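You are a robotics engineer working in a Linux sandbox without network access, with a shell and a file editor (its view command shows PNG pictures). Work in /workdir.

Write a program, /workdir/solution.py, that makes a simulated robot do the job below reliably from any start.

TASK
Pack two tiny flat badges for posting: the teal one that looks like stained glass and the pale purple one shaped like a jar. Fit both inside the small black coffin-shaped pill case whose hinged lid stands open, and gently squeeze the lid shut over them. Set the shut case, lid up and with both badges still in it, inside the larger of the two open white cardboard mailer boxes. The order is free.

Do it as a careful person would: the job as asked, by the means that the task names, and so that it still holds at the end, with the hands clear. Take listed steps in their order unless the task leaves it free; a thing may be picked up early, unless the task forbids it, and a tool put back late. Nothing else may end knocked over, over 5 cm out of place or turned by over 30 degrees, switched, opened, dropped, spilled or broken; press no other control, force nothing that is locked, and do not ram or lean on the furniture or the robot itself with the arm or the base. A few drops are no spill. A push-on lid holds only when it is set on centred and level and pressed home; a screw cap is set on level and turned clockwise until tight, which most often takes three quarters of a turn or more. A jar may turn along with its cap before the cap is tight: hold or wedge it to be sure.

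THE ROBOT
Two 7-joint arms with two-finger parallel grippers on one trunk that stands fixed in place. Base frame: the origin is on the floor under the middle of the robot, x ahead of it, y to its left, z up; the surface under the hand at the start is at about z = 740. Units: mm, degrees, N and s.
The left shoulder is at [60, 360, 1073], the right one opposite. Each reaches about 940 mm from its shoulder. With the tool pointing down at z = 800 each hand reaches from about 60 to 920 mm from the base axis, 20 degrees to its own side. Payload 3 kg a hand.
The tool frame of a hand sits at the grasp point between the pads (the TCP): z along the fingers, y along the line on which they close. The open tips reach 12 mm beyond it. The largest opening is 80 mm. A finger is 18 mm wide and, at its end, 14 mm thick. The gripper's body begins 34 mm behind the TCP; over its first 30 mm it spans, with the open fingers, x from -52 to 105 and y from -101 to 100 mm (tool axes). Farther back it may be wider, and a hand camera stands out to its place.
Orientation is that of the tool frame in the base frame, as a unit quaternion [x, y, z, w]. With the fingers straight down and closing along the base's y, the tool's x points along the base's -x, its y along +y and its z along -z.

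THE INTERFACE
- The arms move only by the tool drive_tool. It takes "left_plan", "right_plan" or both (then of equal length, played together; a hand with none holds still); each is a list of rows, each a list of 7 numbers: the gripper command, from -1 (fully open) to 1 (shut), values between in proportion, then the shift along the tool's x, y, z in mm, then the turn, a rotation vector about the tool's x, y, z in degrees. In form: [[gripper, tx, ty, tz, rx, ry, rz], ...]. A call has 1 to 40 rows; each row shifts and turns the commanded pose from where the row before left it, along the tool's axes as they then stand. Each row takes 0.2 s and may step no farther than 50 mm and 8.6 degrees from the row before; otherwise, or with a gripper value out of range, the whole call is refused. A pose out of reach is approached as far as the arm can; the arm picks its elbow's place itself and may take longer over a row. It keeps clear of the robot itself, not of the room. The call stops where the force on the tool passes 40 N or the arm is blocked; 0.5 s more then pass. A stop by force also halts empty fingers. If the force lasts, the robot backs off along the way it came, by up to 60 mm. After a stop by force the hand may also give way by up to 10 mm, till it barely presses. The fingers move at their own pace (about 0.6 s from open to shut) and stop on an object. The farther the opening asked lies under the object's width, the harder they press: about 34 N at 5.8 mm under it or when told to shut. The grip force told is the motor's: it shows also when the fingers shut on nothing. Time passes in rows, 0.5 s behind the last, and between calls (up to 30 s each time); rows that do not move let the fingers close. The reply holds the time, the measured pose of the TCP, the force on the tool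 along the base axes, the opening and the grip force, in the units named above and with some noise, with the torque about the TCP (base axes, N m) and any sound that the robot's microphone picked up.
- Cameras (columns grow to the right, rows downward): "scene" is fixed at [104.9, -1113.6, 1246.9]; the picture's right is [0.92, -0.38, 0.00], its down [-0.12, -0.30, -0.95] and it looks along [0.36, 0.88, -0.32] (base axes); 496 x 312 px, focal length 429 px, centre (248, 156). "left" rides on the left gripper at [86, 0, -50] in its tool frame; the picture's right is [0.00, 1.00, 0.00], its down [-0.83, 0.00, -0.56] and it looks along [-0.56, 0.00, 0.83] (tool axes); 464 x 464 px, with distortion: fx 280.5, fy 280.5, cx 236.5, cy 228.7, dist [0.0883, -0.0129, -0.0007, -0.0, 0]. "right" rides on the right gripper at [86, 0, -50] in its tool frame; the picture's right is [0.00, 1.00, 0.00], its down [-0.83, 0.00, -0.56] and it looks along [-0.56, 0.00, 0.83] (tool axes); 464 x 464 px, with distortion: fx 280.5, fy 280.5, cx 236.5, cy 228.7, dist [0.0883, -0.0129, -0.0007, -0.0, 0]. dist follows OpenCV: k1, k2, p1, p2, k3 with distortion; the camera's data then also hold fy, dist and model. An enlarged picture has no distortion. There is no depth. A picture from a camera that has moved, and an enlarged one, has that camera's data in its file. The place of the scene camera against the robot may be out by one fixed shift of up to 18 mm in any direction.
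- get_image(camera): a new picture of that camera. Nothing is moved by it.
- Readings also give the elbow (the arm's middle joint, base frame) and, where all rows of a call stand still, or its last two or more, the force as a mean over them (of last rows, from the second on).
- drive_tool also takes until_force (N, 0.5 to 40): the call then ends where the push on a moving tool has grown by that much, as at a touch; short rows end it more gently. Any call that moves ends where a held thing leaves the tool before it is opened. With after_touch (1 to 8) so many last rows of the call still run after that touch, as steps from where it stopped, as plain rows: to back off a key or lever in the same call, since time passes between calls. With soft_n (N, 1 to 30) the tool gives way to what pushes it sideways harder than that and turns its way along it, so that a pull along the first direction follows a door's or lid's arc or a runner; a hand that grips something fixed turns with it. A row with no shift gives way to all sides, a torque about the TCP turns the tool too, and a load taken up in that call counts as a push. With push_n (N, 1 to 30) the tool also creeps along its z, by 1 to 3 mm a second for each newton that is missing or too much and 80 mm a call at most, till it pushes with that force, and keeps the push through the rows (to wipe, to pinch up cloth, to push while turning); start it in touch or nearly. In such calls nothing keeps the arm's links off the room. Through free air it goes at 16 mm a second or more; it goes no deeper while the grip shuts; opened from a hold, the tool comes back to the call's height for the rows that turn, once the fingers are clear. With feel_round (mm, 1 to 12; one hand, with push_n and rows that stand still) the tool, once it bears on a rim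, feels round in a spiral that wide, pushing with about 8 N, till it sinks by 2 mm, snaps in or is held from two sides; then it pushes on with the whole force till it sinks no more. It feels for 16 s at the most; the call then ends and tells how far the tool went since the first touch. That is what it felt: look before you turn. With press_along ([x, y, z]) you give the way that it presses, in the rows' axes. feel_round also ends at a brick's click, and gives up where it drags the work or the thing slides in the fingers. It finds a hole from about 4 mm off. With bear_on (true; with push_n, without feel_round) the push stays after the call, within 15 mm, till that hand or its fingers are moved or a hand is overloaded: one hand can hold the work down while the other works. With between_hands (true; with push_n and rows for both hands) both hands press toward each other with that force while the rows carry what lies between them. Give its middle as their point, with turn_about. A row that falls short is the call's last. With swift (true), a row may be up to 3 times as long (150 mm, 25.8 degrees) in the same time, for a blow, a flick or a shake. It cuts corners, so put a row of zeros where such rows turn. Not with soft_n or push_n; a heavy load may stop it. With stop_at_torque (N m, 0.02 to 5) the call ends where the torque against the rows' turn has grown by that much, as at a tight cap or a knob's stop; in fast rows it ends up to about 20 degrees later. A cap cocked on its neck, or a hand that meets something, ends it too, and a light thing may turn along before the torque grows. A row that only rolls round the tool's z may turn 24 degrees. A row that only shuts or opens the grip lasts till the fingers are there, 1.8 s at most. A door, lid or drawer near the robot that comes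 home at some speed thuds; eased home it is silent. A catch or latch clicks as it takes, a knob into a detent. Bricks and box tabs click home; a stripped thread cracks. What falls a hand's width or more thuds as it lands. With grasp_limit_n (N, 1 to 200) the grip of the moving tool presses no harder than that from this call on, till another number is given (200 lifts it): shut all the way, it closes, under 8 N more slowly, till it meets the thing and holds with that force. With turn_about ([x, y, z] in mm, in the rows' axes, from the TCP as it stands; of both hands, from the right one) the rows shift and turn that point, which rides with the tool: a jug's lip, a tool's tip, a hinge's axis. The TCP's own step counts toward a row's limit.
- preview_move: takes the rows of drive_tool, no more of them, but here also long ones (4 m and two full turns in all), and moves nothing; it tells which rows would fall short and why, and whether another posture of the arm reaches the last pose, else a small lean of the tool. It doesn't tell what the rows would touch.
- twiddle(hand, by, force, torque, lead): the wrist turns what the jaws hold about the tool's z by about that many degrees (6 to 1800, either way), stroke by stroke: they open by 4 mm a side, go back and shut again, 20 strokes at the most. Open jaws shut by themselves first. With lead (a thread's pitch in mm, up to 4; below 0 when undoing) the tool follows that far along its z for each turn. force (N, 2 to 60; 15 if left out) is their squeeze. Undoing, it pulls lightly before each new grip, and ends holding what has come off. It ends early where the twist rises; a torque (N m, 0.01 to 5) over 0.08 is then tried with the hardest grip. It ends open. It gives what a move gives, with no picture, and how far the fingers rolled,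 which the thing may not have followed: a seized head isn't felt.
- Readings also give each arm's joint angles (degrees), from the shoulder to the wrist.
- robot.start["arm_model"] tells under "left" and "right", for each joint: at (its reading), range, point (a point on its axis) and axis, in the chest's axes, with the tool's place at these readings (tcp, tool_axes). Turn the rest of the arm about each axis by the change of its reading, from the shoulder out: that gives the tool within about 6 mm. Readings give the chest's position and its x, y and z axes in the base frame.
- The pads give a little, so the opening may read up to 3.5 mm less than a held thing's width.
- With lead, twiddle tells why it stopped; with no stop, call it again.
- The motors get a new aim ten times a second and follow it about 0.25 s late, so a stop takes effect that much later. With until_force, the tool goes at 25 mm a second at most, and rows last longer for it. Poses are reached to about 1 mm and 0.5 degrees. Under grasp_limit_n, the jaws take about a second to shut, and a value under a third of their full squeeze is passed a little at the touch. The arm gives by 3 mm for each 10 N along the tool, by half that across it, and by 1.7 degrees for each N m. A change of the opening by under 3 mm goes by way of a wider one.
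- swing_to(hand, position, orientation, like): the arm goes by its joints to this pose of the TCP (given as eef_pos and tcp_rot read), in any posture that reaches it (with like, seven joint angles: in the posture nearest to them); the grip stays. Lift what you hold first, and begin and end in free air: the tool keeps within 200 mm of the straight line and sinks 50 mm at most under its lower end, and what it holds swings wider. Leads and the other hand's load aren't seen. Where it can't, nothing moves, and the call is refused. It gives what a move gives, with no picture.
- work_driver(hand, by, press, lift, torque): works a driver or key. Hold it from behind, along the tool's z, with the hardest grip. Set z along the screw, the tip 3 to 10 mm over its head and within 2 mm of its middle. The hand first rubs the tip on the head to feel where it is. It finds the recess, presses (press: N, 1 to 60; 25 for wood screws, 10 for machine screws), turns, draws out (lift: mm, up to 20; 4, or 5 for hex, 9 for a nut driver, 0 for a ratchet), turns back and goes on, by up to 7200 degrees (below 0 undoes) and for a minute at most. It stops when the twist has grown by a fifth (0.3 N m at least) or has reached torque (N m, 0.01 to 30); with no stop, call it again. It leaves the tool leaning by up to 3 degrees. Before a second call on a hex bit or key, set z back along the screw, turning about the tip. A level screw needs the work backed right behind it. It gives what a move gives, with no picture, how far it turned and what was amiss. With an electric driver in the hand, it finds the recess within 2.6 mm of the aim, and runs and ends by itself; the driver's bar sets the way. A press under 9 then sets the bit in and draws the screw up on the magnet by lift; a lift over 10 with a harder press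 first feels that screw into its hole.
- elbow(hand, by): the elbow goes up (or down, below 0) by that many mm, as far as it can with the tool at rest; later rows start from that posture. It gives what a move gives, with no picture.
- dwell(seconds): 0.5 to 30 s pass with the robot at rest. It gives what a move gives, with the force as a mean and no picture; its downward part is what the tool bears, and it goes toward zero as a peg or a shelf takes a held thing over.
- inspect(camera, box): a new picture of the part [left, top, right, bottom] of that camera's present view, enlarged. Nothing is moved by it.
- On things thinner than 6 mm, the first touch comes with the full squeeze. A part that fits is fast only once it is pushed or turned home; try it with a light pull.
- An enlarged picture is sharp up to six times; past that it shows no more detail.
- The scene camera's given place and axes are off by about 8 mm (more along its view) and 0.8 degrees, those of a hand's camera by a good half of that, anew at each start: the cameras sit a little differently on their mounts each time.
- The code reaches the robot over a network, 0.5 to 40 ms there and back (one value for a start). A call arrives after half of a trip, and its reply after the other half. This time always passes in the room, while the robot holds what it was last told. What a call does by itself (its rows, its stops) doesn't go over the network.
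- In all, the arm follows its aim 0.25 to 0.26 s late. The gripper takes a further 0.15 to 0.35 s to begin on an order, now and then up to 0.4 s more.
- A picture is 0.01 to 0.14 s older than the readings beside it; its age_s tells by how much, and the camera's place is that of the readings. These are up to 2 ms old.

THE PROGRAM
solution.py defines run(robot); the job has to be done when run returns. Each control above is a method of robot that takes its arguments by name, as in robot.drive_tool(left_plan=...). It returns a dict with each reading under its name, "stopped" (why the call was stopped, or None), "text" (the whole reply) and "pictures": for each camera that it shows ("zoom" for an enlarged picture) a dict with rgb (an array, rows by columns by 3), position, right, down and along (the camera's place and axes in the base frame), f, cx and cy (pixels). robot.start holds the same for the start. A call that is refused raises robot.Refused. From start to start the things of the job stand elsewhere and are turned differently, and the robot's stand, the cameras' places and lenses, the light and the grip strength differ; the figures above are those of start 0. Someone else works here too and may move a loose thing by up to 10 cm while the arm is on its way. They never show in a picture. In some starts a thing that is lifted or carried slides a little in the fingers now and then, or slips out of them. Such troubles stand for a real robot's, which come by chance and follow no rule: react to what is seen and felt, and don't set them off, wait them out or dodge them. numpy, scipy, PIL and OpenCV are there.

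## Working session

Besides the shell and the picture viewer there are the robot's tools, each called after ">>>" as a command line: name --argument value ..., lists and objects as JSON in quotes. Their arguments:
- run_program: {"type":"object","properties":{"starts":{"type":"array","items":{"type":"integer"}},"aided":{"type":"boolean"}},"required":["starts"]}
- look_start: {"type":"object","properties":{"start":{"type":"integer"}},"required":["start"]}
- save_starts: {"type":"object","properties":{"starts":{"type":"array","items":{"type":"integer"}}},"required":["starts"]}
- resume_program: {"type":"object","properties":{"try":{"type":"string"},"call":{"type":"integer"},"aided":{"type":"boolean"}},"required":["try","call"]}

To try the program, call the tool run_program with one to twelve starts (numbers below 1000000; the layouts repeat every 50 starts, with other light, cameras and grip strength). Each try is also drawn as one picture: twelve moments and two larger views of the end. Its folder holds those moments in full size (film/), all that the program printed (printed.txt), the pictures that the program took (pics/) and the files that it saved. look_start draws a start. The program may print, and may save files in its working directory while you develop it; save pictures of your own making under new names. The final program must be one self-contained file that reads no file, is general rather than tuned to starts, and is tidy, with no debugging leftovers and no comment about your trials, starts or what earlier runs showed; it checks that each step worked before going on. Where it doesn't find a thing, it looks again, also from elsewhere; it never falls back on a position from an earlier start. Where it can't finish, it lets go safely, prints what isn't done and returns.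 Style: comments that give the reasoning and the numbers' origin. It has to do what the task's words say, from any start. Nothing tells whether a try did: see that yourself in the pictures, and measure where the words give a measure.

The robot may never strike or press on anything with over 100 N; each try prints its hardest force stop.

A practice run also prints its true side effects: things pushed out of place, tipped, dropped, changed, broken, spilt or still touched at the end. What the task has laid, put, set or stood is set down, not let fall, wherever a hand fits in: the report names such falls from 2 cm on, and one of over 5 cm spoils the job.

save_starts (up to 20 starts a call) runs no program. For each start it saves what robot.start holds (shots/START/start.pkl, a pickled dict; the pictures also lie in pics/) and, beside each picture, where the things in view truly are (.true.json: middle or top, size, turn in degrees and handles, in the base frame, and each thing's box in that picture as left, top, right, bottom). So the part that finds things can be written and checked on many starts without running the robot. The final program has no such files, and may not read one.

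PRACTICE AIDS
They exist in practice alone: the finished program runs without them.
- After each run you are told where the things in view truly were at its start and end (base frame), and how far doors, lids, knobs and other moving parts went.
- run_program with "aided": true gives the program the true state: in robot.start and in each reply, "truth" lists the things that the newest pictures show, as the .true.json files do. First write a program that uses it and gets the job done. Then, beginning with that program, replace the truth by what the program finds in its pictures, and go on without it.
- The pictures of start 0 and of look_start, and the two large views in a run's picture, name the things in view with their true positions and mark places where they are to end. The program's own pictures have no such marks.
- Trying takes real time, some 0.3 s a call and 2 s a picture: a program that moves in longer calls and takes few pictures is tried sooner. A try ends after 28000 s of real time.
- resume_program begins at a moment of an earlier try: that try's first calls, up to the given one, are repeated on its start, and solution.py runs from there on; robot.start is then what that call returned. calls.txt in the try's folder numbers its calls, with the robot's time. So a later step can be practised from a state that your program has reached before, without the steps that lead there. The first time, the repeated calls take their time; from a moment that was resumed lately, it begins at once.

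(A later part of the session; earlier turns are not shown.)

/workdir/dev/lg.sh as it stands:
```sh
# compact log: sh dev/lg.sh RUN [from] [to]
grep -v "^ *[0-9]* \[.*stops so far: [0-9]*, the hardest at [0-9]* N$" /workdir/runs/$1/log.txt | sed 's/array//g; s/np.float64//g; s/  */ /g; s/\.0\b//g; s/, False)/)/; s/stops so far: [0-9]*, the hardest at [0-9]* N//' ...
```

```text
truly, at the start (base frame, mm): stained glass badge middle [447.0, -323.0, 741.0], turned 121.0 degrees; hinged pill case middle [556.0, 71.0, 748.0], turned 93.0 degrees; skull jar badge middle [523.0, 135.0, 741.0], turned 1.0 degrees; pill case lid middle [558.0, 40.0, 772.0], turned to 115.0 degrees (shut 0.0, open 115.0); large white mailer box top [750.0, -161.0, 762.0], turned -132.0 degrees; right dust flap of the large white mailer box middle [687.0, -227.0, 844.0], turned to 125.0 degrees (shut 0.0, open 200.0); lid of the large white mailer box middle [672.0, -90.0, 817.0], turned to 192.4 degrees (shut 0.0, open 205.0); tuck of the large white mailer box middle [628.0, -50.0, 806.0], turned to 86.0 degrees (shut 0.0, open 90.0); large white mailer box middle [750.0, -161.0, 794.0], turned -132.0 degrees; left dust flap of the large white mailer box middle [804.0, -99.0, 848.0], turned to 96.0 degrees (shut 0.0, open 200.0); plush bat middle [727.0, 236.0, 793.0]; gridded measuring board middle [714.0, -135.0, 752.0], turned -85.0 degrees; small coffin box lid middle [685.0, -389.0, 772.0], turned -90.0 degrees; steel rod middle [599.0, -2.0, 744.0], turned -90.0 degrees; sealed tube of pins middle [636.0, 267.0, 756.0], turned -65.0 degrees; tuck of the brown mailer box middle [845.0, -334.0, 884.0], turned to 78.0 degrees (shut 0.0, open 90.0)
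truly, at the end (base frame, mm): hinged pill case middle [755.0, -162.0, 770.0], turned -27.0 degrees; skull jar badge middle [761.0, -158.0, 769.0], turned -17.0 degrees; pill case lid middle [755.0, -160.0, 781.0], turned to -0.0 degrees (shut 0.0, open 115.0); cat keychain middle [451.0, -548.0, 742.0], turned -90.0 degrees; key ring middle [504.0, -556.0, 742.0], turned to 0.0 degrees (shut -80.0, open 80.0); oval ghost plaque middle [470.0, -750.0, 742.0], turned -90.0 degrees; postage stamp badge middle [550.0, -450.0, 741.0], turned -90.0 degrees; postal scale tare button middle [664.0, -605.0, 759.0], slid to -0.0 (shut 0.0, open 2.0); spider pen middle [456.0, 252.0, 747.0], turned -95.0 degrees; printed pumpkin middle [655.0, -720.0, 767.0], turned -90.0 degrees; feather page marker middle [451.0, 237.0, 743.0], turned -90.0 degrees; power key of the postal scale middle [664.0, -495.0, 759.0], slid to -0.0 (shut 0.0, open 2.0); small ghost figurine middle [699.0, -663.0, 769.0], turned -78.0 degrees; bookmark middle [485.0, 223.0, 745.0], turned -90.0 degrees; bat charm middle [641.0, -798.0, 741.0], turned -80.0 degrees; key ring middle [448.0, 190.0, 742.0], turned to -0.1 degrees (shut -80.0, open 80.0)
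truly, parts that move: pill case lid turns from 0 (shut) to 115 (open) degrees: 115 at the start, -0 to 115 on the way, -0 at the end; right dust flap of the large white mailer box turns from 0 (shut) to 200 (open) degrees: 125 at the start, 125 to 125 on the way, 125 at the end; lid of the large white mailer box turns from 0 (shut) to 205 (open) degrees: 192.4 at the start, 192.4 to 192.4 on the way, 192.4 at the end; tuck of the large white mailer box turns from 0 (shut) to 90 (open) degrees: 86 at the start, 86 to 86 on the way, 86 at the end; left dust flap of the large white mailer box turns from 0 (shut) to 200 (open) degrees: 96 at the start, 96 to 96 on the way, 96 at the end; tuck of the brown mailer box turns from 0 (shut) to 90 (open) degrees: 78 at the start, 78 to 78 on the way, 78 at the end; key ring turns from -80 (shut) to 80 (open) degrees: 0 at the start, -0.1 to 0 on the way, -0.1 at the end; skeleton arm turns from -45 (shut) to 45 (open) degrees: 0.8 at the start, 0.8 to 0.8 on the way, 0.8 at the end
Done.

start 367: the program ran to its end; ended at 363 s after 203 calls; force stops 1, the hardest at 40 N; side effects: none; picture: runs/037_start367/film.png
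truly, at the start (base frame, mm): stained glass badge middle [522.0, -323.0, 741.0], turned 175.0 degrees; hinged pill case middle [720.0, 150.0, 748.0], turned 0.0 degrees; skull jar badge middle [427.0, -144.0, 741.0], turned -166.0 degrees; pill case lid middle [689.0, 149.0, 772.0], turned to 115.0 degrees (shut 0.0, open 115.0); pen button middle [579.0, 247.0, 746.0], slid to -0.0 (shut 0.0, open 5.0); spider pen middle [506.0, 252.0, 747.0], turned -95.0 degrees; bookmark middle [535.0, 223.0, 745.0], turned -90.0 degrees; skull charm middle [571.0, 284.0, 743.0], turned -90.0 degrees; sticky note pack middle [510.0, 296.0, 744.0], turned -90.0 degrees; coffin box lid middle [509.0, 398.0, 782.0], turned -90.0 degrees; feather page marker middle [501.0, 237.0, 743.0], turned -90.0 degrees; feather page marker middle [502.0, 234.0, 742.0], turned -90.0 degrees; feather page marker middle [504.0, 229.0, 741.0], turned -90.0 degrees; zombie charm middle [587.0, 314.0, 741.0], turned -90.0 degrees; key ring middle [498.0, 190.0, 742.0], turned to -0.1 degrees (shut -80.0, open 80.0); rag doll charm middle [592.0, 353.0, 747.0], turned -90.0 degrees
truly, at the end (base frame, mm): hinged pill case middle [812.0, -155.0, 770.0], turned -27.0 degrees; pill case lid middle [812.0, -153.0, 781.0], turned to -0.0 degrees (shut 0.0, open 115.0); coffin box lid middle [509.0, 398.0, 782.0], turned -90.0 degrees; printed zip pouch middle [505.0, 556.0, 756.0], its own corners [[448.0, 641.0, 753.0], [420.0, 480.0, 754.0], [598.0, 451.0, 759.0], [607.0, 683.0, 757.0]], 97% lying open; coffin box middle [509.0, 398.0, 759.0], turned -90.0 degrees; cat keychain middle [501.0, -548.0, 742.0], turned -90.0 degrees; ghost earrings on card middle [485.0, 343.0, 747.0], turned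 -90.0 degrees; key ring middle [554.0, -556.0, 742.0], turned to 0.0 degrees (shut -80.0, open 80.0); oval ghost plaque middle [520.0, -750.0, 742.0], turned -90.0 degrees; sticky note pack middle [510.0, 296.0, 744.0], turned -90.0 degrees; rag doll charm middle [592.0, 353.0, 747.0], turned -90.0 degrees; skeleton sock middle [517.0, 669.0, 747.0], its own corners [[449.0, 697.0, 741.0], [394.0, 567.0, 738.0], [679.0, 652.0, 747.0], [691.0, 720.0, 742.0]], 100% lying open; potion bottle ornament middle [647.0, 428.0, 748.0], turned -90.0 degrees; skeleton leg middle [638.0, 361.0, 754.0], turned to -15.0 degrees (shut -45.0, open 45.0); zombie charm middle [587.0, 314.0, 741.0], turned -90.0 degrees; spider pen middle [506.0, 252.0, 747.0], turned -95.0 degrees
truly, parts that move: pill case lid turns from 0 (shut) to 115 (open) degrees: 115 at the start, 0 to 115 on the way, -0 at the end; pen button slides from 0 (shut) to 5 (open) mm: -0 at the start, -0 to -0 on the way, -0 at the end; key ring turns from -80 (shut) to 80 (open) degrees: -0.1 at the start, -0.1 to 0 on the way, 0 at the end; skeleton leg turns from -45 (shut) to 45 (open) degrees: -15 at the start, -15 to 9.3 on the way, -15 at the end; tuck of the large white mailer box turns from 0 (shut) to 90 (open) degrees: 86 at the start, 86 to 86 on the way, 86 at the end; lid of the large white mailer box turns from 0 (shut) to 205 (open) degrees: 192.4 at the start, 192.4 to 192.7 on the way, 192.7 at the end; right dust flap of the large white mailer box turns from 0 (shut) to 200 (open) degrees: 125 at the start, 125 to 125 on the way, 125 at the end; left dust flap of the large white mailer box turns from 0 (shut) to 200 (open) degrees: 96 at the start, 96 to 96 on the way, 96 at the end
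Setback: the pill case is not where it was.
Setback: the teal badge does not show in the case.
Setback: the jar badge has slid in the fingers.
Done.

start 368: the program ran to its end; ended at 573 s after 306 calls; force stops 0; side effects: white mailer box flap was changed; picture: runs/037_start368/film.png
truly, at the start (base frame, mm): stained glass badge middle [411.0, -243.0, 741.0], turned -53.0 degrees; hinged pill case middle [589.0, 94.0, 748.0], turned -3.0 degrees; pill case lid middle [558.0, 95.0, 772.0], turned to 115.0 degrees (shut 0.0, open 115.0); large white mailer box top [750.0, -161.0, 762.0], turned -132.0 degrees; right dust flap of the large white mailer box middle [687.0, -227.0, 844.0], turned to 125.0 degrees (shut 0.0, open 200.0); lid of the large white mailer box middle [672.0, -90.0, 817.0], turned to 192.4 degrees (shut 0.0, open 205.0); small coffin box lid middle [685.0, -389.0, 772.0], turned -90.0 degrees; tuck of the large white mailer box middle [628.0, -50.0, 806.0], turned to 86.0 degrees (shut 0.0, open 90.0); heart box lid middle [420.0, 81.0, 786.0], turned -90.0 degrees; large white mailer box middle [750.0, -161.0, 794.0], turned -132.0 degrees; tuck of the brown mailer box middle [845.0, -334.0, 884.0], turned to 78.0 degrees (shut 0.0, open 90.0); pen button middle [529.0, 247.0, 746.0], slid to -0.0 (shut 0.0, open 5.0); bookmark middle [485.0, 223.0, 745.0], turned -90.0 degrees; small coffin box middle [685.0, -389.0, 755.0], turned -90.0 degrees; key ring middle [448.0, 190.0, 742.0], turned to -0.1 degrees (shut -80.0, open 80.0); right dust flap of the brown mailer box middle [778.0, -396.0, 810.0], turned to 96.0 degrees (shut 0.0, open 200.0)
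truly, at the end (base frame, mm): hinged pill case middle [756.0, -159.0, 770.0], turned -25.0 degrees; pill case lid middle [755.0, -157.0, 781.0], turned to -0.0 degrees (shut 0.0, open 115.0); coffin box lid middle [459.0, 398.0, 782.0], turned -90.0 degrees; cat keychain middle [451.0, -548.0, 742.0], turned -90.0 degrees; key ring middle [504.0, -556.0, 742.0], turned to 0.0 degrees (shut -80.0, open 80.0); ghost earrings on card middle [435.0, 343.0, 747.0], turned -90.0 degrees; oval ghost plaque middle [470.0, -750.0, 742.0], turned -90.0 degrees; rag doll charm middle [542.0, 353.0, 747.0], turned -90.0 degrees; potion bottle ornament middle [597.0, 428.0, 748.0], turned -90.0 degrees; sticky note pack middle [460.0, 296.0, 744.0], turned -90.0 degrees; skeleton leg middle [588.0, 361.0, 754.0], turned to -15.0 degrees (shut -45.0, open 45.0); potion bottle ornament middle [635.0, 432.0, 746.0], turned -90.0 degrees; skeleton hand on backing card middle [613.0, 564.0, 743.0], turned -90.0 degrees; zombie charm middle [537.0, 314.0, 741.0], turned -90.0 degrees; skeleton leg middle [592.0, 336.0, 753.0], turned to 9.3 degrees (shut -45.0, open 45.0); postage stamp badge middle [550.0, -450.0, 741.0], turned -90.0 degrees
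truly, parts that move: pill case lid turns from 0 (shut) to 115 (open) degrees: 115 at the start, -0 to 115 on the way, -0 at the end; right dust flap of the large white mailer box turns from 0 (shut) to 200 (open) degrees: 125 at the start, 89.7 to 200 on the way, 200 at the end; lid of the large white mailer box turns from 0 (shut) to 205 (open) degrees: 192.4 at the start, 192.4 to 192.9 on the way, 192.9 at the end; tuck of the large white mailer box turns from 0 (shut) to 90 (open) degrees: 86 at the start, 86 to 86 on the way, 86 at the end; tuck of the brown mailer box turns from 0 (shut) to 90 (open) degrees: 78 at the start, 78 to 78 on the way, 78 at the end; pen button slides from 0 (shut) to 5 (open) mm: -0 at the start, -0 to -0 on the way, -0 at the end; key ring turns from -80 (shut) to 80 (open) degrees: -0.1 at the start, -0.1 to 0 on the way, 0 at the end; right dust flap of the brown mailer box turns from 0 (shut) to 200 (open) degrees: 96 at the start, 96 to 96 on the way, 96 at the end
Setback: the teal badge has slid in the fingers.
Setback: the teal badge has slid in the fingers.
Setback: the jar badge has slid in the fingers.
Setback: the jar badge has slid in the fingers.
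Setback: the pill case slipped out of the fingers.
Setback: the right hand met something at [ 754. -156.  806.].
Done.

start 369: the program ran to its end; ended at 287 s after 171 calls; force stops 0; side effects: none; picture: runs/037_start369/film.png
truly, at the start (base frame, mm): hinged pill case middle [608.0, 137.0, 748.0], turned -158.0 degrees; pill case lid middle [637.0, 149.0, 772.0], turned to 115.0 degrees (shut 0.0, open 115.0); large white mailer box top [700.0, -161.0, 762.0], turned -132.0 degrees; right dust flap of the large white mailer box middle [637.0, -227.0, 844.0], turned to 125.0 degrees (shut 0.0, open 200.0); tuck of the brown mailer box middle [795.0, -334.0, 884.0], turned to 78.0 degrees (shut 0.0, open 90.0); plush bat middle [677.0, 236.0, 793.0]; right dust flap of the brown mailer box middle [728.0, -396.0, 810.0], turned to 96.0 degrees (shut 0.0, open 200.0); lid of the brown mailer box middle [795.0, -344.0, 834.0], turned to 104.0 degrees (shut 0.0, open 205.0); small coffin box lid middle [635.0, -389.0, 772.0], turned -90.0 degrees; string doll middle [608.0, 235.0, 752.0], turned -90.0 degrees; sealed tube of pins middle [586.0, 267.0, 756.0], turned -65.0 degrees; rose skull figurine middle [776.0, 347.0, 792.0], turned -90.0 degrees; small coffin box middle [635.0, -389.0, 755.0], turned -90.0 degrees; melting skull figurine middle [743.0, 86.0, 800.0], turned -90.0 degrees; skeleton arm middle [600.0, 325.0, 753.0], turned to 0.8 degrees (shut -45.0, open 45.0); jointed skeleton toy middle [601.0, 375.0, 774.0], turned -90.0 degrees
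truly, at the end (base frame, mm): hinged pill case middle [703.0, -155.0, 770.0], turned 154.0 degrees; pill case lid middle [704.0, -157.0, 781.0], turned to -0.0 degrees (shut 0.0, open 115.0); coffin box lid middle [409.0, 398.0, 782.0], turned -90.0 degrees; coffin box middle [409.0, 398.0, 759.0], turned -90.0 degrees; key ring middle [454.0, -556.0, 742.0], turned to 0.0 degrees (shut -80.0, open 80.0); cat keychain middle [401.0, -548.0, 742.0], turned -90.0 degrees; ghost earrings on card middle [385.0, 343.0, 747.0], turned -90.0 degrees; oval ghost plaque middle [420.0, -750.0, 742.0], turned -90.0 degrees; rag doll charm middle [492.0, 353.0, 747.0], turned -90.0 degrees; postal scale tare button middle [614.0, -605.0, 759.0], slid to -0.0 (shut 0.0, open 2.0); skeleton leg middle [542.0, 336.0, 753.0], turned to 9.3 degrees (shut -45.0, open 45.0); sticky note pack middle [410.0, 296.0, 744.0], turned -90.0 degrees; zombie charm middle [487.0, 314.0, 741.0], turned -90.0 degrees; printed pumpkin middle [605.0, -720.0, 767.0], turned -90.0 degrees; postage stamp badge middle [500.0, -450.0, 741.0], turned -90.0 degrees; skull charm middle [471.0, 285.0, 743.0], turned -90.0 degrees
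truly, parts that move: pill case lid turns from 0 (shut) to 115 (open) degrees: 115 at the start, 0 to 115 on the way, -0 at the end; right dust flap of the large white mailer box turns from 0 (shut) to 200 (open) degrees: 125 at the start, 125 to 125 on the way, 125 at the end; tuck of the brown mailer box turns from 0 (shut) to 90 (open) degrees: 78 at the start, 78 to 78 on the way, 78 at the end; right dust flap of the brown mailer box turns from 0 (shut) to 200 (open) degrees: 96 at the start, 96 to 96 on the way, 96 at the end; lid of the brown mailer box turns from 0 (shut) to 205 (open) degrees: 104 at the start, 104 to 104 on the way, 104 at the end; skeleton arm turns from -45 (shut) to 45 (open) degrees: 0.8 at the start, 0 to 0.8 on the way, 0.8 at the end; skeleton leg turns from -45 (shut) to 45 (open) degrees: 9.3 at the start, -15 to 9.3 on the way, 9.3 at the end; key ring turns from -80 (shut) to 80 (open) degrees: 0 at the start, -0.1 to 0 on the way, 0 at the end
Done.

start 370: the program ran to its end; ended at 360 s after 205 calls; force stops 1, the hardest at 40 N; side effects: none; picture: runs/037_start370/film.png
truly, at the start (base frame, mm): stained glass badge middle [472.0, -408.0, 741.0], turned 55.0 degrees; hinged pill case middle [630.0, 86.0, 748.0], turned 11.0 degrees; skull jar badge middle [454.0, -123.0, 741.0], turned 74.0 degrees; pill case lid middle [600.0, 79.0, 772.0], turned to 115.0 degrees (shut 0.0, open 115.0); large white mailer box top [750.0, -161.0, 762.0], turned -132.0 degrees; heart box lid middle [420.0, 81.0, 786.0], turned -90.0 degrees; right dust flap of the large white mailer box middle [687.0, -227.0, 844.0], turned to 125.0 degrees (shut 0.0, open 200.0); bookmark middle [485.0, 223.0, 745.0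], turned -90.0 degrees; pen button middle [529.0, 247.0, 746.0], slid to -0.0 (shut 0.0, open 5.0); key ring middle [448.0, 190.0, 742.0], turned to -0.1 degrees (shut -80.0, open 80.0); spider pen middle [456.0, 252.0, 747.0], turned -95.0 degrees; heart box middle [420.0, 81.0, 761.0], turned -90.0 degrees; feather page marker middle [454.0, 229.0, 741.0], turned -90.0 degrees; feather page marker middle [452.0, 234.0, 742.0], turned -90.0 degrees; feather page marker middle [451.0, 237.0, 743.0], turned -90.0 degrees; skull charm middle [521.0, 284.0, 743.0], turned -90.0 degrees
truly, at the end (base frame, mm): hinged pill case middle [753.0, -165.0, 770.0], turned -26.0 degrees; pill case lid middle [752.0, -163.0, 781.0], turned to -0.0 degrees (shut 0.0, open 115.0); large white mailer box top [750.0, -160.0, 762.0], turned -132.0 degrees; coffin box lid middle [459.0, 398.0, 782.0], turned -90.0 degrees; printed zip pouch middle [455.0, 556.0, 756.0], its own corners [[398.0, 641.0, 753.0], [370.0, 480.0, 754.0], [548.0, 451.0, 759.0], [557.0, 683.0, 757.0]], 97% lying open; coffin box middle [459.0, 398.0, 759.0], turned -90.0 degrees; cat keychain middle [451.0, -548.0, 742.0], turned -90.0 degrees; key ring middle [504.0, -556.0, 742.0], turned to 0.0 degrees (shut -80.0, open 80.0); ghost earrings on card middle [435.0, 343.0, 747.0], turned -90.0 degrees; oval ghost plaque middle [470.0, -750.0, 742.0], turned -90.0 degrees; rag doll charm middle [542.0, 353.0, 747.0], turned -90.0 degrees; potion bottle ornament middle [597.0, 428.0, 748.0], turned -90.0 degrees; sticky note pack middle [460.0, 296.0, 744.0], turned -90.0 degrees; skeleton leg middle [588.0, 361.0, 754.0], turned to -15.0 degrees (shut -45.0, open 45.0); zombie charm middle [537.0, 314.0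, 741.0], turned -90.0 degrees; skeleton leg middle [592.0, 336.0, 753.0], turned to 9.3 degrees (shut -45.0, open 45.0)
truly, parts that move: pill case lid turns from 0 (shut) to 115 (open) degrees: 115 at the start, 0 to 115 on the way, -0 at the end; right dust flap of the large white mailer box turns from 0 (shut) to 200 (open) degrees: 125 at the start, 125 to 125 on the way, 125 at the end; pen button slides from 0 (shut) to 5 (open) mm: -0 at the start, -0 to -0 on the way, -0 at the end; key ring turns from -80 (shut) to 80 (open) degrees: -0.1 at the start, -0.1 to 0 on the way, 0 at the end; key ring turns from -80 (shut) to 80 (open) degrees: -0.1 at the start, -0.1 to -0.1 on the way, -0.1 at the end; key ring turns from -80 (shut) to 80 (open) degrees: 0 at the start, 0 to 0 on the way, 0 at the end; tuck of the large white mailer box turns from 0 (shut) to 90 (open) degrees: 86 at the start, 86 to 86 on the way, 86 at the end; lid of the large white mailer box turns from 0 (shut) to 205 (open) degrees: 192.4 at the start, 192.4 to 195.3 on the way, 195.3 at the end
Setback: the teal badge slipped out of the fingers.
Setback: the teal badge does not show in the case.
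Done.

start 371: the program ran to its end; ended at 269 s after 156 calls; force stops 0; side effects: none; picture: runs/037_start371/film.png
truly, at the start (base frame, mm): stained glass badge middle [389.0, -111.0, 741.0], turned 75.0 degrees; hinged pill case middle [545.0, 153.0, 748.0], turned -19.0 degrees; skull jar badge middle [383.0, -67.0, 741.0], turned -168.0 degrees; pill case lid middle [515.0, 162.0, 772.0], turned to 115.0 degrees (shut 0.0, open 115.0); large white mailer box top [750.0, -111.0, 762.0], turned -132.0 degrees; right dust flap of the large white mailer box middle [687.0, -177.0, 844.0], turned to 125.0 degrees (shut 0.0, open 200.0); lid of the large white mailer box middle [672.0, -40.0, 817.0], turned to 192.4 degrees (shut 0.0, open 205.0); heart box lid middle [420.0, 131.0, 786.0], turned -90.0 degrees; bookmark middle [485.0, 273.0, 745.0], turned -90.0 degrees; pen button middle [529.0, 297.0, 746.0], slid to -0.0 (shut 0.0, open 5.0); tuck of the large white mailer box middle [628.0, 0.0, 806.0], turned to 86.0 degrees (shut 0.0, open 90.0); key ring middle [448.0, 240.0, 742.0], turned to -0.1 degrees (shut -80.0, open 80.0); spider pen middle [456.0, 302.0, 747.0], turned -95.0 degrees; skull charm middle [521.0, 334.0, 743.0], turned -90.0 degrees; feather page marker middle [454.0, 279.0, 741.0], turned -90.0 degrees; feather page marker middle [451.0, 287.0, 743.0], turned -90.0 degrees
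truly, at the end (base frame, mm): hinged pill case middle [754.0, -113.0, 770.0], turned -24.0 degrees; pill case lid middle [754.0, -111.0, 781.0], turned to -0.0 degrees (shut 0.0, open 115.0); coffin box lid middle [459.0, 448.0, 782.0], turned -90.0 degrees; coffin box middle [459.0, 448.0, 759.0], turned -90.0 degrees; ghost earrings on card middle [435.0, 393.0, 747.0], turned -90.0 degrees; oval ghost plaque middle [470.0, -700.0, 742.0], turned -90.0 degrees; printed zip pouch middle [455.0, 606.0, 756.0], its own corners [[398.0, 691.0, 753.0], [370.0, 530.0, 754.0], [548.0, 501.0, 759.0], [557.0, 733.0, 757.0]], 97% lying open; cat keychain middle [451.0, -498.0, 742.0], turned -90.0 degrees; rag doll charm middle [542.0, 403.0, 747.0], turned -90.0 degrees; sticky note pack middle [460.0, 346.0, 744.0], turned -90.0 degrees; key ring middle [504.0, -506.0, 742.0], turned to 0.0 degrees (shut -80.0, open 80.0); potion bottle ornament middle [597.0, 478.0, 748.0], turned -90.0 degrees; zombie charm middle [537.0, 364.0, 741.0], turned -90.0 degrees; spider pen middle [456.0, 302.0, 747.0], turned -95.0 degrees; feather page marker middle [451.0, 287.0, 743.0], turned -90.0 degrees; feather page marker middle [452.0, 284.0, 742.0], turned -90.0 degrees
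truly, parts that move: pill case lid turns from 0 (shut) to 115 (open) degrees: 115 at the start, -0 to 115 on the way, -0 at the end; right dust flap of the large white mailer box turns from 0 (shut) to 200 (open) degrees: 125 at the start, 125 to 125 on the way, 125 at the end; lid of the large white mailer box turns from 0 (shut) to 205 (open) degrees: 192.4 at the start, 192.4 to 192.5 on the way, 192.5 at the end; pen button slides from 0 (shut) to 5 (open) mm: -0 at the start, -0 to -0 on the way, -0 at the end; tuck of the large white mailer box turns from 0 (shut) to 90 (open) degrees: 86 at the start, 86 to 86 on the way, 86 at the end; key ring turns from -80 (shut) to 80 (open) degrees: -0.1 at the start, -0.1 to 0 on the way, 0 at the end; skeleton leg turns from -45 (shut) to 45 (open) degrees: -15 at the start, -15 to -15 on the way, -15 at the end; left dust flap of the large white mailer box turns from 0 (shut) to 200 (open) degrees: 96 at the start, 96 to 96 on the way, 96 at the end
Done.

start 372: the program ran to its end; ended at 321 s after 187 calls; force stops 0; side effects: none; picture: runs/037_start372/film.png
truly, at the start (base frame, mm): stained glass badge middle [437.0, -8.0, 741.0], turned -162.0 degrees; hinged pill case middle [567.0, 90.0, 748.0], turned -111.0 degrees; skull jar badge middle [436.0, -157.0, 741.0], turned 50.0 degrees; pill case lid middle [578.0, 120.0, 772.0], turned to 115.0 degrees (shut 0.0, open 115.0); large white mailer box top [750.0, -161.0, 762.0], turned -132.0 degrees; right dust flap of the large white mailer box middle [687.0, -227.0, 844.0], turned to 125.0 degrees (shut 0.0, open 200.0); lid of the large white mailer box middle [672.0, -90.0, 817.0], turned to 192.4 degrees (shut 0.0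, open 205.0); skeleton leg middle [592.0, 336.0, 753.0], turned to 9.3 degrees (shut -45.0, open 45.0); sealed tube of pins middle [636.0, 267.0, 756.0], turned -65.0 degrees; tuck of the brown mailer box middle [845.0, -334.0, 884.0], turned to 78.0 degrees (shut 0.0, open 90.0); jointed skeleton toy middle [651.0, 375.0, 774.0], turned -90.0 degrees; skeleton leg middle [588.0, 361.0, 754.0], turned to -15.0 degrees (shut -45.0, open 45.0); plush bat middle [727.0, 236.0, 793.0]; skeleton arm middle [650.0, 325.0, 753.0], turned to 0.8 degrees (shut -45.0, open 45.0); large white mailer box middle [750.0, -161.0, 794.0], turned -132.0 degrees; rag doll charm middle [542.0, 353.0, 747.0], turned -90.0 degrees
truly, at the end (base frame, mm): stained glass badge middle [751.0, -155.0, 768.0], turned -36.0 degrees; hinged pill case middle [754.0, -151.0, 770.0], turned 154.0 degrees; pill case lid middle [754.0, -152.0, 781.0], turned to -0.0 degrees (shut 0.0, open 115.0); coffin box lid middle [459.0, 398.0, 782.0], turned -90.0 degrees; printed zip pouch middle [455.0, 556.0, 756.0], its own corners [[398.0, 641.0, 753.0], [370.0, 480.0, 754.0], [548.0, 451.0, 759.0], [557.0, 683.0, 757.0]], 97% lying open; coffin box middle [459.0, 398.0, 759.0], turned -90.0 degrees; cat keychain middle [451.0, -548.0, 742.0], turned -90.0 degrees; key ring middle [504.0, -556.0, 742.0], turned to 0.0 degrees (shut -80.0, open 80.0); ghost earrings on card middle [435.0, 343.0, 747.0], turned -90.0 degrees; oval ghost plaque middle [470.0, -750.0, 742.0], turned -90.0 degrees; rag doll charm middle [542.0, 353.0, 747.0], turned -90.0 degrees; potion bottle ornament middle [597.0, 428.0, 748.0], turned -90.0 degrees; sticky note pack middle [460.0, 296.0, 744.0], turned -90.0 degrees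; skeleton sock middle [467.0, 669.0, 747.0], its own corners [[399.0, 697.0, 741.0], [344.0, 567.0, 738.0], [629.0, 652.0, 747.0], [641.0, 720.0, 742.0]], 100% lying open; skeleton hand on backing card middle [613.0, 564.0, 743.0], turned -90.0 degrees; zombie charm middle [537.0, 314.0, 741.0], turned -90.0 degrees
truly, parts that move: pill case lid turns from 0 (shut) to 115 (open) degrees: 115 at the start, 0 to 115 on the way, -0 at the end; right dust flap of the large white mailer box turns from 0 (shut) to 200 (open) degrees: 125 at the start, 125 to 125 on the way, 125 at the end; lid of the large white mailer box turns from 0 (shut) to 205 (open) degrees: 192.4 at the start, 192.4 to 192.6 on the way, 192.6 at the end; skeleton leg turns from -45 (shut) to 45 (open) degrees: 9.3 at the start, 9.3 to 9.3 on the way, 9.3 at the end; tuck of the brown mailer box turns from 0 (shut) to 90 (open) degrees: 78 at the start, 78 to 78 on the way, 78 at the end; skeleton leg turns from -45 (shut) to 45 (open) degrees: -15 at the start, -15 to -15 on the way, -15 at the end; skeleton arm turns from -45 (shut) to 45 (open) degrees: 0.8 at the start, 0.8 to 0.8 on the way, 0.8 at the end; pen button slides from 0 (shut) to 5 (open) mm: -0 at the start, -0 to -0 on the way, -0 at the end
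Done.

start 373: the program ran to its end; ended at 289 s after 162 calls; force stops 0; side effects: none; picture: runs/037_start373/film.png
truly, at the start (base frame, mm): hinged pill case middle [637.0, 132.0, 748.0], turned 80.0 degrees; skull jar badge middle [437.0, -52.0, 741.0], turned 122.0 degrees; pill case lid middle [632.0, 101.0, 772.0], turned to 115.0 degrees (shut 0.0, open 115.0); large white mailer box top [800.0, -161.0, 762.0], turned -132.0 degrees; right dust flap of the large white mailer box middle [737.0, -227.0, 844.0], turned to 125.0 degrees (shut 0.0, open 200.0); lid of the large white mailer box middle [722.0, -90.0, 817.0], turned to 192.4 degrees (shut 0.0, open 205.0); heart box lid middle [470.0, 81.0, 786.0], turned -90.0 degrees; tuck of the large white mailer box middle [678.0, -50.0, 806.0], turned to 86.0 degrees (shut 0.0, open 90.0); tuck of the brown mailer box middle [895.0, -334.0, 884.0], turned to 78.0 degrees (shut 0.0, open 90.0); large white mailer box middle [800.0, -161.0, 794.0], turned -132.0 degrees; small coffin box lid middle [735.0, -389.0, 772.0], turned -90.0 degrees; key ring middle [498.0, 190.0, 742.0], turned to -0.1 degrees (shut -80.0, open 80.0); left dust flap of the large white mailer box middle [854.0, -99.0, 848.0], turned to 96.0 degrees (shut 0.0, open 200.0); bookmark middle [535.0, 223.0, 745.0], turned -90.0 degrees; heart box middle [470.0, 81.0, 761.0], turned -90.0 degrees; spider pen middle [506.0, 252.0, 747.0], turned -95.0 degrees
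truly, at the end (base frame, mm): hinged pill case middle [808.0, -157.0, 770.0], turned -30.0 degrees; pill case lid middle [807.0, -155.0, 781.0], turned to -0.0 degrees (shut 0.0, open 115.0); coffin box lid middle [509.0, 398.0, 782.0], turned -90.0 degrees; cat keychain middle [501.0, -548.0, 742.0], turned -90.0 degrees; ghost earrings on card middle [485.0, 343.0, 747.0], turned -90.0 degrees; key ring middle [554.0, -556.0, 742.0], turned to 0.0 degrees (shut -80.0, open 80.0); oval ghost plaque middle [520.0, -750.0, 742.0], turned -90.0 degrees; sticky note pack middle [510.0, 296.0, 744.0], turned -90.0 degrees; spider pen middle [506.0, 252.0, 747.0], turned -95.0 degrees; skull charm middle [571.0, 284.0, 743.0], turned -90.0 degrees; postage stamp badge middle [600.0, -450.0, 741.0], turned -90.0 degrees; feather page marker middle [501.0, 237.0, 743.0], turned -90.0 degrees; postal scale tare button middle [714.0, -605.0, 759.0], slid to -0.0 (shut 0.0, open 2.0); bookmark middle [535.0, 223.0, 745.0], turned -90.0 degrees; printed pumpkin middle [705.0, -720.0, 767.0], turned -90.0 degrees
truly, parts that move: pill case lid turns from 0 (shut) to 115 (open) degrees: 115 at the start, -0 to 115 on the way, -0 at the end; right dust flap of the large white mailer box turns from 0 (shut) to 200 (open) degrees: 125 at the start, 125 to 125 on the way, 125 at the end; lid of the large white mailer box turns from 0 (shut) to 205 (open) degrees: 192.4 at the start, 192.4 to 192.5 on the way, 192.5 at the end; tuck of the large white mailer box turns from 0 (shut) to 90 (open) degrees: 86 at the start, 86 to 86 on the way, 86 at the end; tuck of the brown mailer box turns from 0 (shut) to 90 (open) degrees: 78 at the start, 78 to 78 on the way, 78 at the end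; key ring turns from -80 (shut) to 80 (open) degrees: -0.1 at the start, -0.1 to 0 on the way, 0 at the end; left dust flap of the large white mailer box turns from 0 (shut) to 200 (open) degrees: 96 at the start, 96 to 96 on the way, 96 at the end; skeleton leg turns from -45 (shut) to 45 (open) degrees: -15 at the start, -15 to 9.3 on the way, -15 at the end
Done.

start 374: the program ran to its end; ended at 451 s after 251 calls; force stops 0; side effects: none; picture: runs/037_start374/film.png
truly, at the start (base frame, mm): stained glass badge middle [381.0, -220.0, 741.0], turned 122.0 degrees; hinged pill case middle [607.0, 124.0, 748.0], turned 76.0 degrees; skull jar badge middle [545.0, 75.0, 741.0], turned -85.0 degrees; pill case lid middle [600.0, 93.0, 772.0], turned to 115.0 degrees (shut 0.0, open 115.0); large white mailer box top [750.0, -161.0, 762.0], turned -132.0 degrees; spider pen middle [456.0, 252.0, 747.0], turned -95.0 degrees; feather page marker middle [451.0, 237.0, 743.0], turned -90.0 degrees; bookmark middle [485.0, 223.0, 745.0], turned -90.0 degrees; feather page marker middle [452.0, 234.0, 742.0], turned -90.0 degrees; sticky note pack middle [460.0, 296.0, 744.0], turned -90.0 degrees; feather page marker middle [454.0, 229.0, 741.0], turned -90.0 degrees; pen button middle [529.0, 247.0, 746.0], slid to -0.0 (shut 0.0, open 5.0); key ring middle [448.0, 190.0, 742.0], turned to -0.1 degrees (shut -80.0, open 80.0); coffin box lid middle [459.0, 398.0, 782.0], turned -90.0 degrees; skull charm middle [521.0, 284.0, 743.0], turned -90.0 degrees; ghost earrings on card middle [435.0, 343.0, 747.0], turned -90.0 degrees
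truly, at the end (base frame, mm): stained glass badge middle [769.0, -139.0, 766.0], turned 128.0 degrees; hinged pill case middle [758.0, -155.0, 770.0], turned -31.0 degrees; skull jar badge middle [773.0, -136.0, 769.0], turned -32.0 degrees; pill case lid middle [757.0, -153.0, 781.0], turned to -0.0 degrees (shut 0.0, open 115.0); coffin box lid middle [459.0, 398.0, 782.0], turned -90.0 degrees; printed zip pouch middle [455.0, 556.0, 756.0], its own corners [[398.0, 641.0, 753.0], [370.0, 480.0, 754.0], [548.0, 451.0, 759.0], [557.0, 683.0, 757.0]], 97% lying open; coffin box middle [459.0, 398.0, 759.0], turned -90.0 degrees; cat keychain middle [451.0, -548.0, 742.0], turned -90.0 degrees; key ring middle [504.0, -556.0, 742.0], turned to 0.0 degrees (shut -80.0, open 80.0); ghost earrings on card middle [435.0, 343.0, 747.0], turned -90.0 degrees; oval ghost plaque middle [470.0, -750.0, 742.0], turned -90.0 degrees; rag doll charm middle [542.0, 353.0, 747.0], turned -90.0 degrees; potion bottle ornament middle [597.0, 428.0, 748.0], turned -90.0 degrees; sticky note pack middle [460.0, 296.0, 744.0], turned -90.0 degrees; skeleton leg middle [588.0, 361.0, 754.0], turned to -15.0 degrees (shut -45.0, open 45.0); skeleton sock middle [467.0, 669.0, 747.0], its own corners [[399.0, 697.0, 741.0], [344.0, 567.0, 738.0], [629.0, 652.0, 747.0], [641.0, 720.0, 742.0]], 100% lying open
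truly, parts that move: pill case lid turns from 0 (shut) to 115 (open) degrees: 115 at the start, 0 to 115 on the way, -0 at the end; pen button slides from 0 (shut) to 5 (open) mm: -0 at the start, -0 to -0 on the way, -0 at the end; key ring turns from -80 (shut) to 80 (open) degrees: -0.1 at the start, -0.1 to 0 on the way, 0 at the end; skeleton leg turns from -45 (shut) to 45 (open) degrees: -15 at the start, -15 to 9.3 on the way, -15 at the end; tuck of the large white mailer box turns from 0 (shut) to 90 (open) degrees: 86 at the start, 86 to 86 on the way, 86 at the end; lid of the large white mailer box turns from 0 (shut) to 205 (open) degrees: 192.4 at the start, 192.4 to 192.5 on the way, 192.5 at the end; key ring turns from -80 (shut) to 80 (open) degrees: 0 at the start, 0 to 0 on the way, 0 at the end; right dust flap of the large white mailer box turns from 0 (shut) to 200 (open) degrees: 125 at the start, 125 to 125 on the way, 125 at the end
Setback: the jar badge slipped out of the fingers.
Setback: the jar badge is not under the fingertips.
Done.
```

```bash
cd /workdir; sh dev/lg.sh 037_start365 | grep -v level | tail -22 | cut -c1-190; awk '$1>=195' runs/037_start365/moves.txt | cut -c1-200 | head -50
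```

```text
 148 box (([ 807.4, -175.8, 764.5, 61.6]), (0.5066666666666667))
 !! the mailer is not where it was
#148 put_down right
 154 [661.3, 115.2, 763.2] 40.2 stopped in row 18 (rig..touch
 158 sight pill case [664. 120.1 740. 122.2 0. ] 0.54 ([665, 121, 748], 128, 0, -0)
#158 survey
 [665.9 120.7 740. 121.7 0. ] {} [ 812.8 -167.2 760.4 240.3]
#205 lift_case
 way right 81 0 0 58 32
 208 sight pill case [664.4 120. 740. 122.2 0. ] 0.57 ([665, 121, 748], 128, 0, -0)
 grip [659.1 115.9 762.8] 39.8
#214 stow_case right
 215 [771.8, 19.3, 907.7] 39.8 right hand out of reach, approached as far as the arm can: row 19 (row 19: the arm is stretched; short by 22 mm and 6 degrees)
 216 [776, 11.5, 907.5] 39.8 right hand out of reach, approached as far as the arm can: row 3 (row 3: the arm is stretched; short by 10 mm and 3 degrees)
 !! the right hand did not get to [ 828. -141. 953.]
#216 stow_case right
 225 box (([ 812.8, -167. , 761.4, 240.5]), (1))
 slid -0.5
 227 box (([ 812.3, -167.6, 761.7, 240.4]), (0.9565217391304348))
 slid 0.5
 230 [827.6, -141.7, 795.3] 39.8 stopped in row 18 (rig..touch
 in box True ([827, -150, 770], -13, 0, -0)
195 330.4 r 7 [715.5, -135.8, 1017.8] 80.1 0.1 [0.4, -0.6, 0.0] [19, 41, -1, 63, 0, 90, -1]
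197 333.8 r 14 [730.0, -79.5, 1007.5] 80.1 0.1 [-0.4, 0.0, 0.1] [24, 38, 6, 72, -29, 75, -71]
199 335.5 r 5 [776.5, -244.2, 1006.9] 80.1 0.0 [-0.1, -0.7, -0.5] [14, 38, 1, 72, -26, 74, -71]
201 337.2 r 6 [678.2, -346.0, 1012.5] 80.1 0.0 [0.4, -0.4, -1.4] [9, 22, -3, 95, -16, 76, -47]
203 338.8 r 5 [555.5, -417.0, 1015.7] 80.1 0.0 [-0.2, 0.0, 0.5] [5, 4, -8, 119, -10, 73, -28]
205 340.9 r 8 [418.9, -619.5, 1079.7] 80.1 0.0 [0.7, -0.6, -0.2] [-8, -20, -25, 136, -9, 62, -27]
206 358.5 r 29 [660.7, 115.3, 836.4] 58.3 0.0 [-0.1, -0.8, 0.2] [31, 57, 10, 65, -9, 58, -160]
207 359.4 r 2 [662.4, 116.4, 839.2] 58.3 0.1 [0.8, -0.1, -0.5] [32, 57, 9, 64, -10, 59, -160]
209 362.4 r 11 [664.2, 115.4, 791.8] 58.3 0.1 [0.0, 0.6, 0.5] [31, 62, 10, 62, -10, 55, -160]
211 364.4 r 7 [659.1, 115.8, 762.8] 58.3 0.1 [0.9, 0.1, 1.2] [32, 65, 9, 61, -11, 54, -160]
212 366.9 r 4 [659.1, 115.9, 762.8] 39.8 18.6 [-0.3, 0.5, 0.4] [32, 65, 9, 61, -11, 54, -159]
213 368.4 r 5 [660.6, 115.7, 787.5] 39.8 17.4 [0.6, 0.0, -0.6] [33, 62, 8, 63, -9, 55, -160]
214 369.3 r 2 [660.2, 115.8, 803.6] 39.8 17.8 [0.1, -0.8, 0.1] [33, 60, 8, 64, -9, 56, -160]
215 373.9 r 40 [771.8, 19.3, 907.7] 39.8 18.4 [0.3, 0.3, -0.1] [28, 71, 0, 27, 0, 80, -106] right hand out of reach, approached as far as the arm can: row 19 (row 19: the arm is stretched; short by 22
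216 375.0 r 8 [776.0, 11.5, 907.5] 39.8 18.5 [0.7, -0.3, 0.5] [27, 69, 0, 30, 0, 79, -104] right hand out of reach, approached as far as the arm can: row 3 (row 3: the arm is stretched; short by 10.0 
217 383.6 r 40 [512.4, -269.5, 908.0] 39.8 18.1 [0.2, 0.0, -0.4] [28, 1, -16, 144, 1, 33, -43]
218 389.4 r 26 [417.5, -618.9, 1079.2] 39.8 17.9 [0.1, -0.7, -0.6] [4, -23, -36, 136, -15, 63, -23]
219 390.3 r 2 [420.9, -620.8, 1079.9] 39.8 17.8 [-0.1, 0.7, -1.2] [4, -22, -36, 136, -15, 63, -23]
221 399.7 r 40 [760.7, -217.6, 950.3] 39.8 18.5 [-0.4, 0.1, 0.0] [20, 36, -10, 84, 7, 59, -44]
222 402.4 r 11 [827.5, -140.1, 950.6] 39.8 18.2 [1.4, 0.4, 0.0] [18, 62, -7, 39, 6, 79, -46]
223 403.5 r 3 [827.9, -140.9, 917.7] 39.8 18.1 [-0.1, 0.3, -1.0] [18, 62, -6, 42, 6, 74, -46]
224 404.5 r 2 [827.2, -140.5, 916.6] 39.8 17.9 [-0.1, 0.8, -0.9] [19, 62, -7, 42, 6, 74, -46]
226 407.3 r 10 [827.4, -140.9, 874.1] 39.8 18.0 [-0.4, 0.4, -0.9] [19, 64, -6, 45, 6, 70, -46]
228 409.4 r 7 [825.7, -141.7, 848.4] 39.8 18.1 [0.2, -0.4, -0.1] [18, 66, -6, 46, 6, 67, -46]
229 412.1 r 11 [827.3, -142.3, 802.0] 39.8 18.1 [-1.0, -0.3, -0.8] [18, 72, -5, 42, 6, 65, -46]
230 416.4 r 37 [827.6, -141.7, 795.3] 39.8 17.7 [-0.7, -0.4, 0.3] [18, 73, -5, 41, 6, 65, -46] stopped in row 18 (rig..touch
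231 418.6 r 4 [827.3, -141.4, 795.4] 45.5 0.1 [-0.8, -0.3, 0.0] [18, 73, -5, 41, 6, 65, -46]
232 420.1 r 5 [828.1, -141.2, 819.4] 45.5 0.1 [0.1, 0.3, -0.4] [18, 70, -5, 42, 6, 67, -46]
233 421.8 r 6 [826.2, -140.5, 920.9] 45.5 0.1 [-0.7, 0.5, 0.0] [18, 61, -5, 43, 5, 74, -46]
235 426.2 r 18 [416.0, -616.5, 1078.0] 79.7 0.0 [-0.4, -0.2, 0.1] [-2, -22, -30, 137, -12, 62, -25]
236 427.2 r 2 [421.3, -621.1, 1080.5] 79.7 0.1 [-0.8, 0.4, -0.2] [-2, -21, -31, 136, -11, 62, -26]
237 428.5 l 4 [419.4, 480.6, 1079.1] 79.9 0.0 [-0.3, -0.7, 0.4] [-29, -30, 10, 147, 5, 63, -23]
238 429.4 l 2 [420.7, 479.6, 1080.1] 79.9 0.0 [0.1, -0.6, 0.1] [-29, -30, 10, 147, 5, 63, -23]
```

```bash
cd /workdir && sh dev/lg.sh 037_start368 | grep -v level | tail -42 | cut -c1-190
```

```text
#212 lift_case
 way right 81 0 0 58 10
 218 sight pill case [587. 92.1 740. 350.2 0. ] 0.82 ([588, 91, 748], -3, 0, 0.1)
 grip [587.6 97.7 763. ] 39.9
#224 stow_case right
 225 [542.1, 6.1, 816.5] 16 stopped in row 10 (right hand): the held thing left the tool; the commanded pose is now the measured one
 !! the pill case slipped out of the fingers
#225 look_round pill case
 in box False ([576, 61, 748], 5, 0, -0)
 in box False ([576, 61, 748], 5, 0, -0)
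 in box False ([576, 61, 748], 5, 0, -0)
 237 sight pill case [575.1 59.9 740. -1.2 0. ] 0.82 ([576, 61, 748], 5, 0, -0)
 drag ('right', 0, 0, 0, 0, ([599.1, 67.9, 740. , -1.2, 0. ]), ([0., 0.]))
#237 slide_case right
 243 sight pill case [575.4 60.9 740. -1.3 0. ] 0.99 ([576, 61, 748], 5, 0, -0)
 247 [574.7, 65.2, 774] 0.2 stopped in row 8 (righ..touch
 251 sight pill case [597.1 66.8 740. -1.4 0. ] 0.99 ([597, 66, 748], 5, 0, -0)
#251 lift_case
 way right 81 0 0 58 12
 254 sight pill case [596.8 66.5 740. -1.4 0. ] 0.88 ([597, 66, 748], 5, 0, -0)
 grip [596. 72.2 762.4] 39.8
#260 stow_case right
 265 box (([ 751.1, -160. , 760. , 47.8]), (0.9594594594594594))
 slid -2.5
 267 box (([ 750.8, -159.9, 761.1, 47.7]), (0.9285714285714286))
 slid -3
 269 [754.2, -155.6, 806.4] 39.5 stopped in row 11 (rig..touch
 !! the right hand met something at [ 754. -156. 806.]
#269 put_down right
 275 [596.6, 72.4, 763.4] 39.5 stopped in row 14 (rig..touch
 279 sight pill case [600.3 72.7 740. -1.5 0. ] 0.87 ([601, 73, 748], 5, 0, -0)
#279 lift_case
 way right 81 0 0 58 16
 282 sight pill case [600. 72.8 740. -1.4 0. ] 0.87 ([601, 73, 748], 5, 0, -0)
 grip [597.8 78. 761.7] 40.2
#288 stow_case right
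 293 box (([ 751. , -159.9, 760.3, 47.7]), (0.9733333333333334))
 slid -1.5
 295 box (([ 751. , -159.9, 761.1, 47.7]), (0.8985507246376812))
 slid -1.5
 298 [754.8, -154.3, 798] 39.7 stopped in row 20 (rig..touch
 in box True ([756, -159, 770], -25, 0, -0)
```

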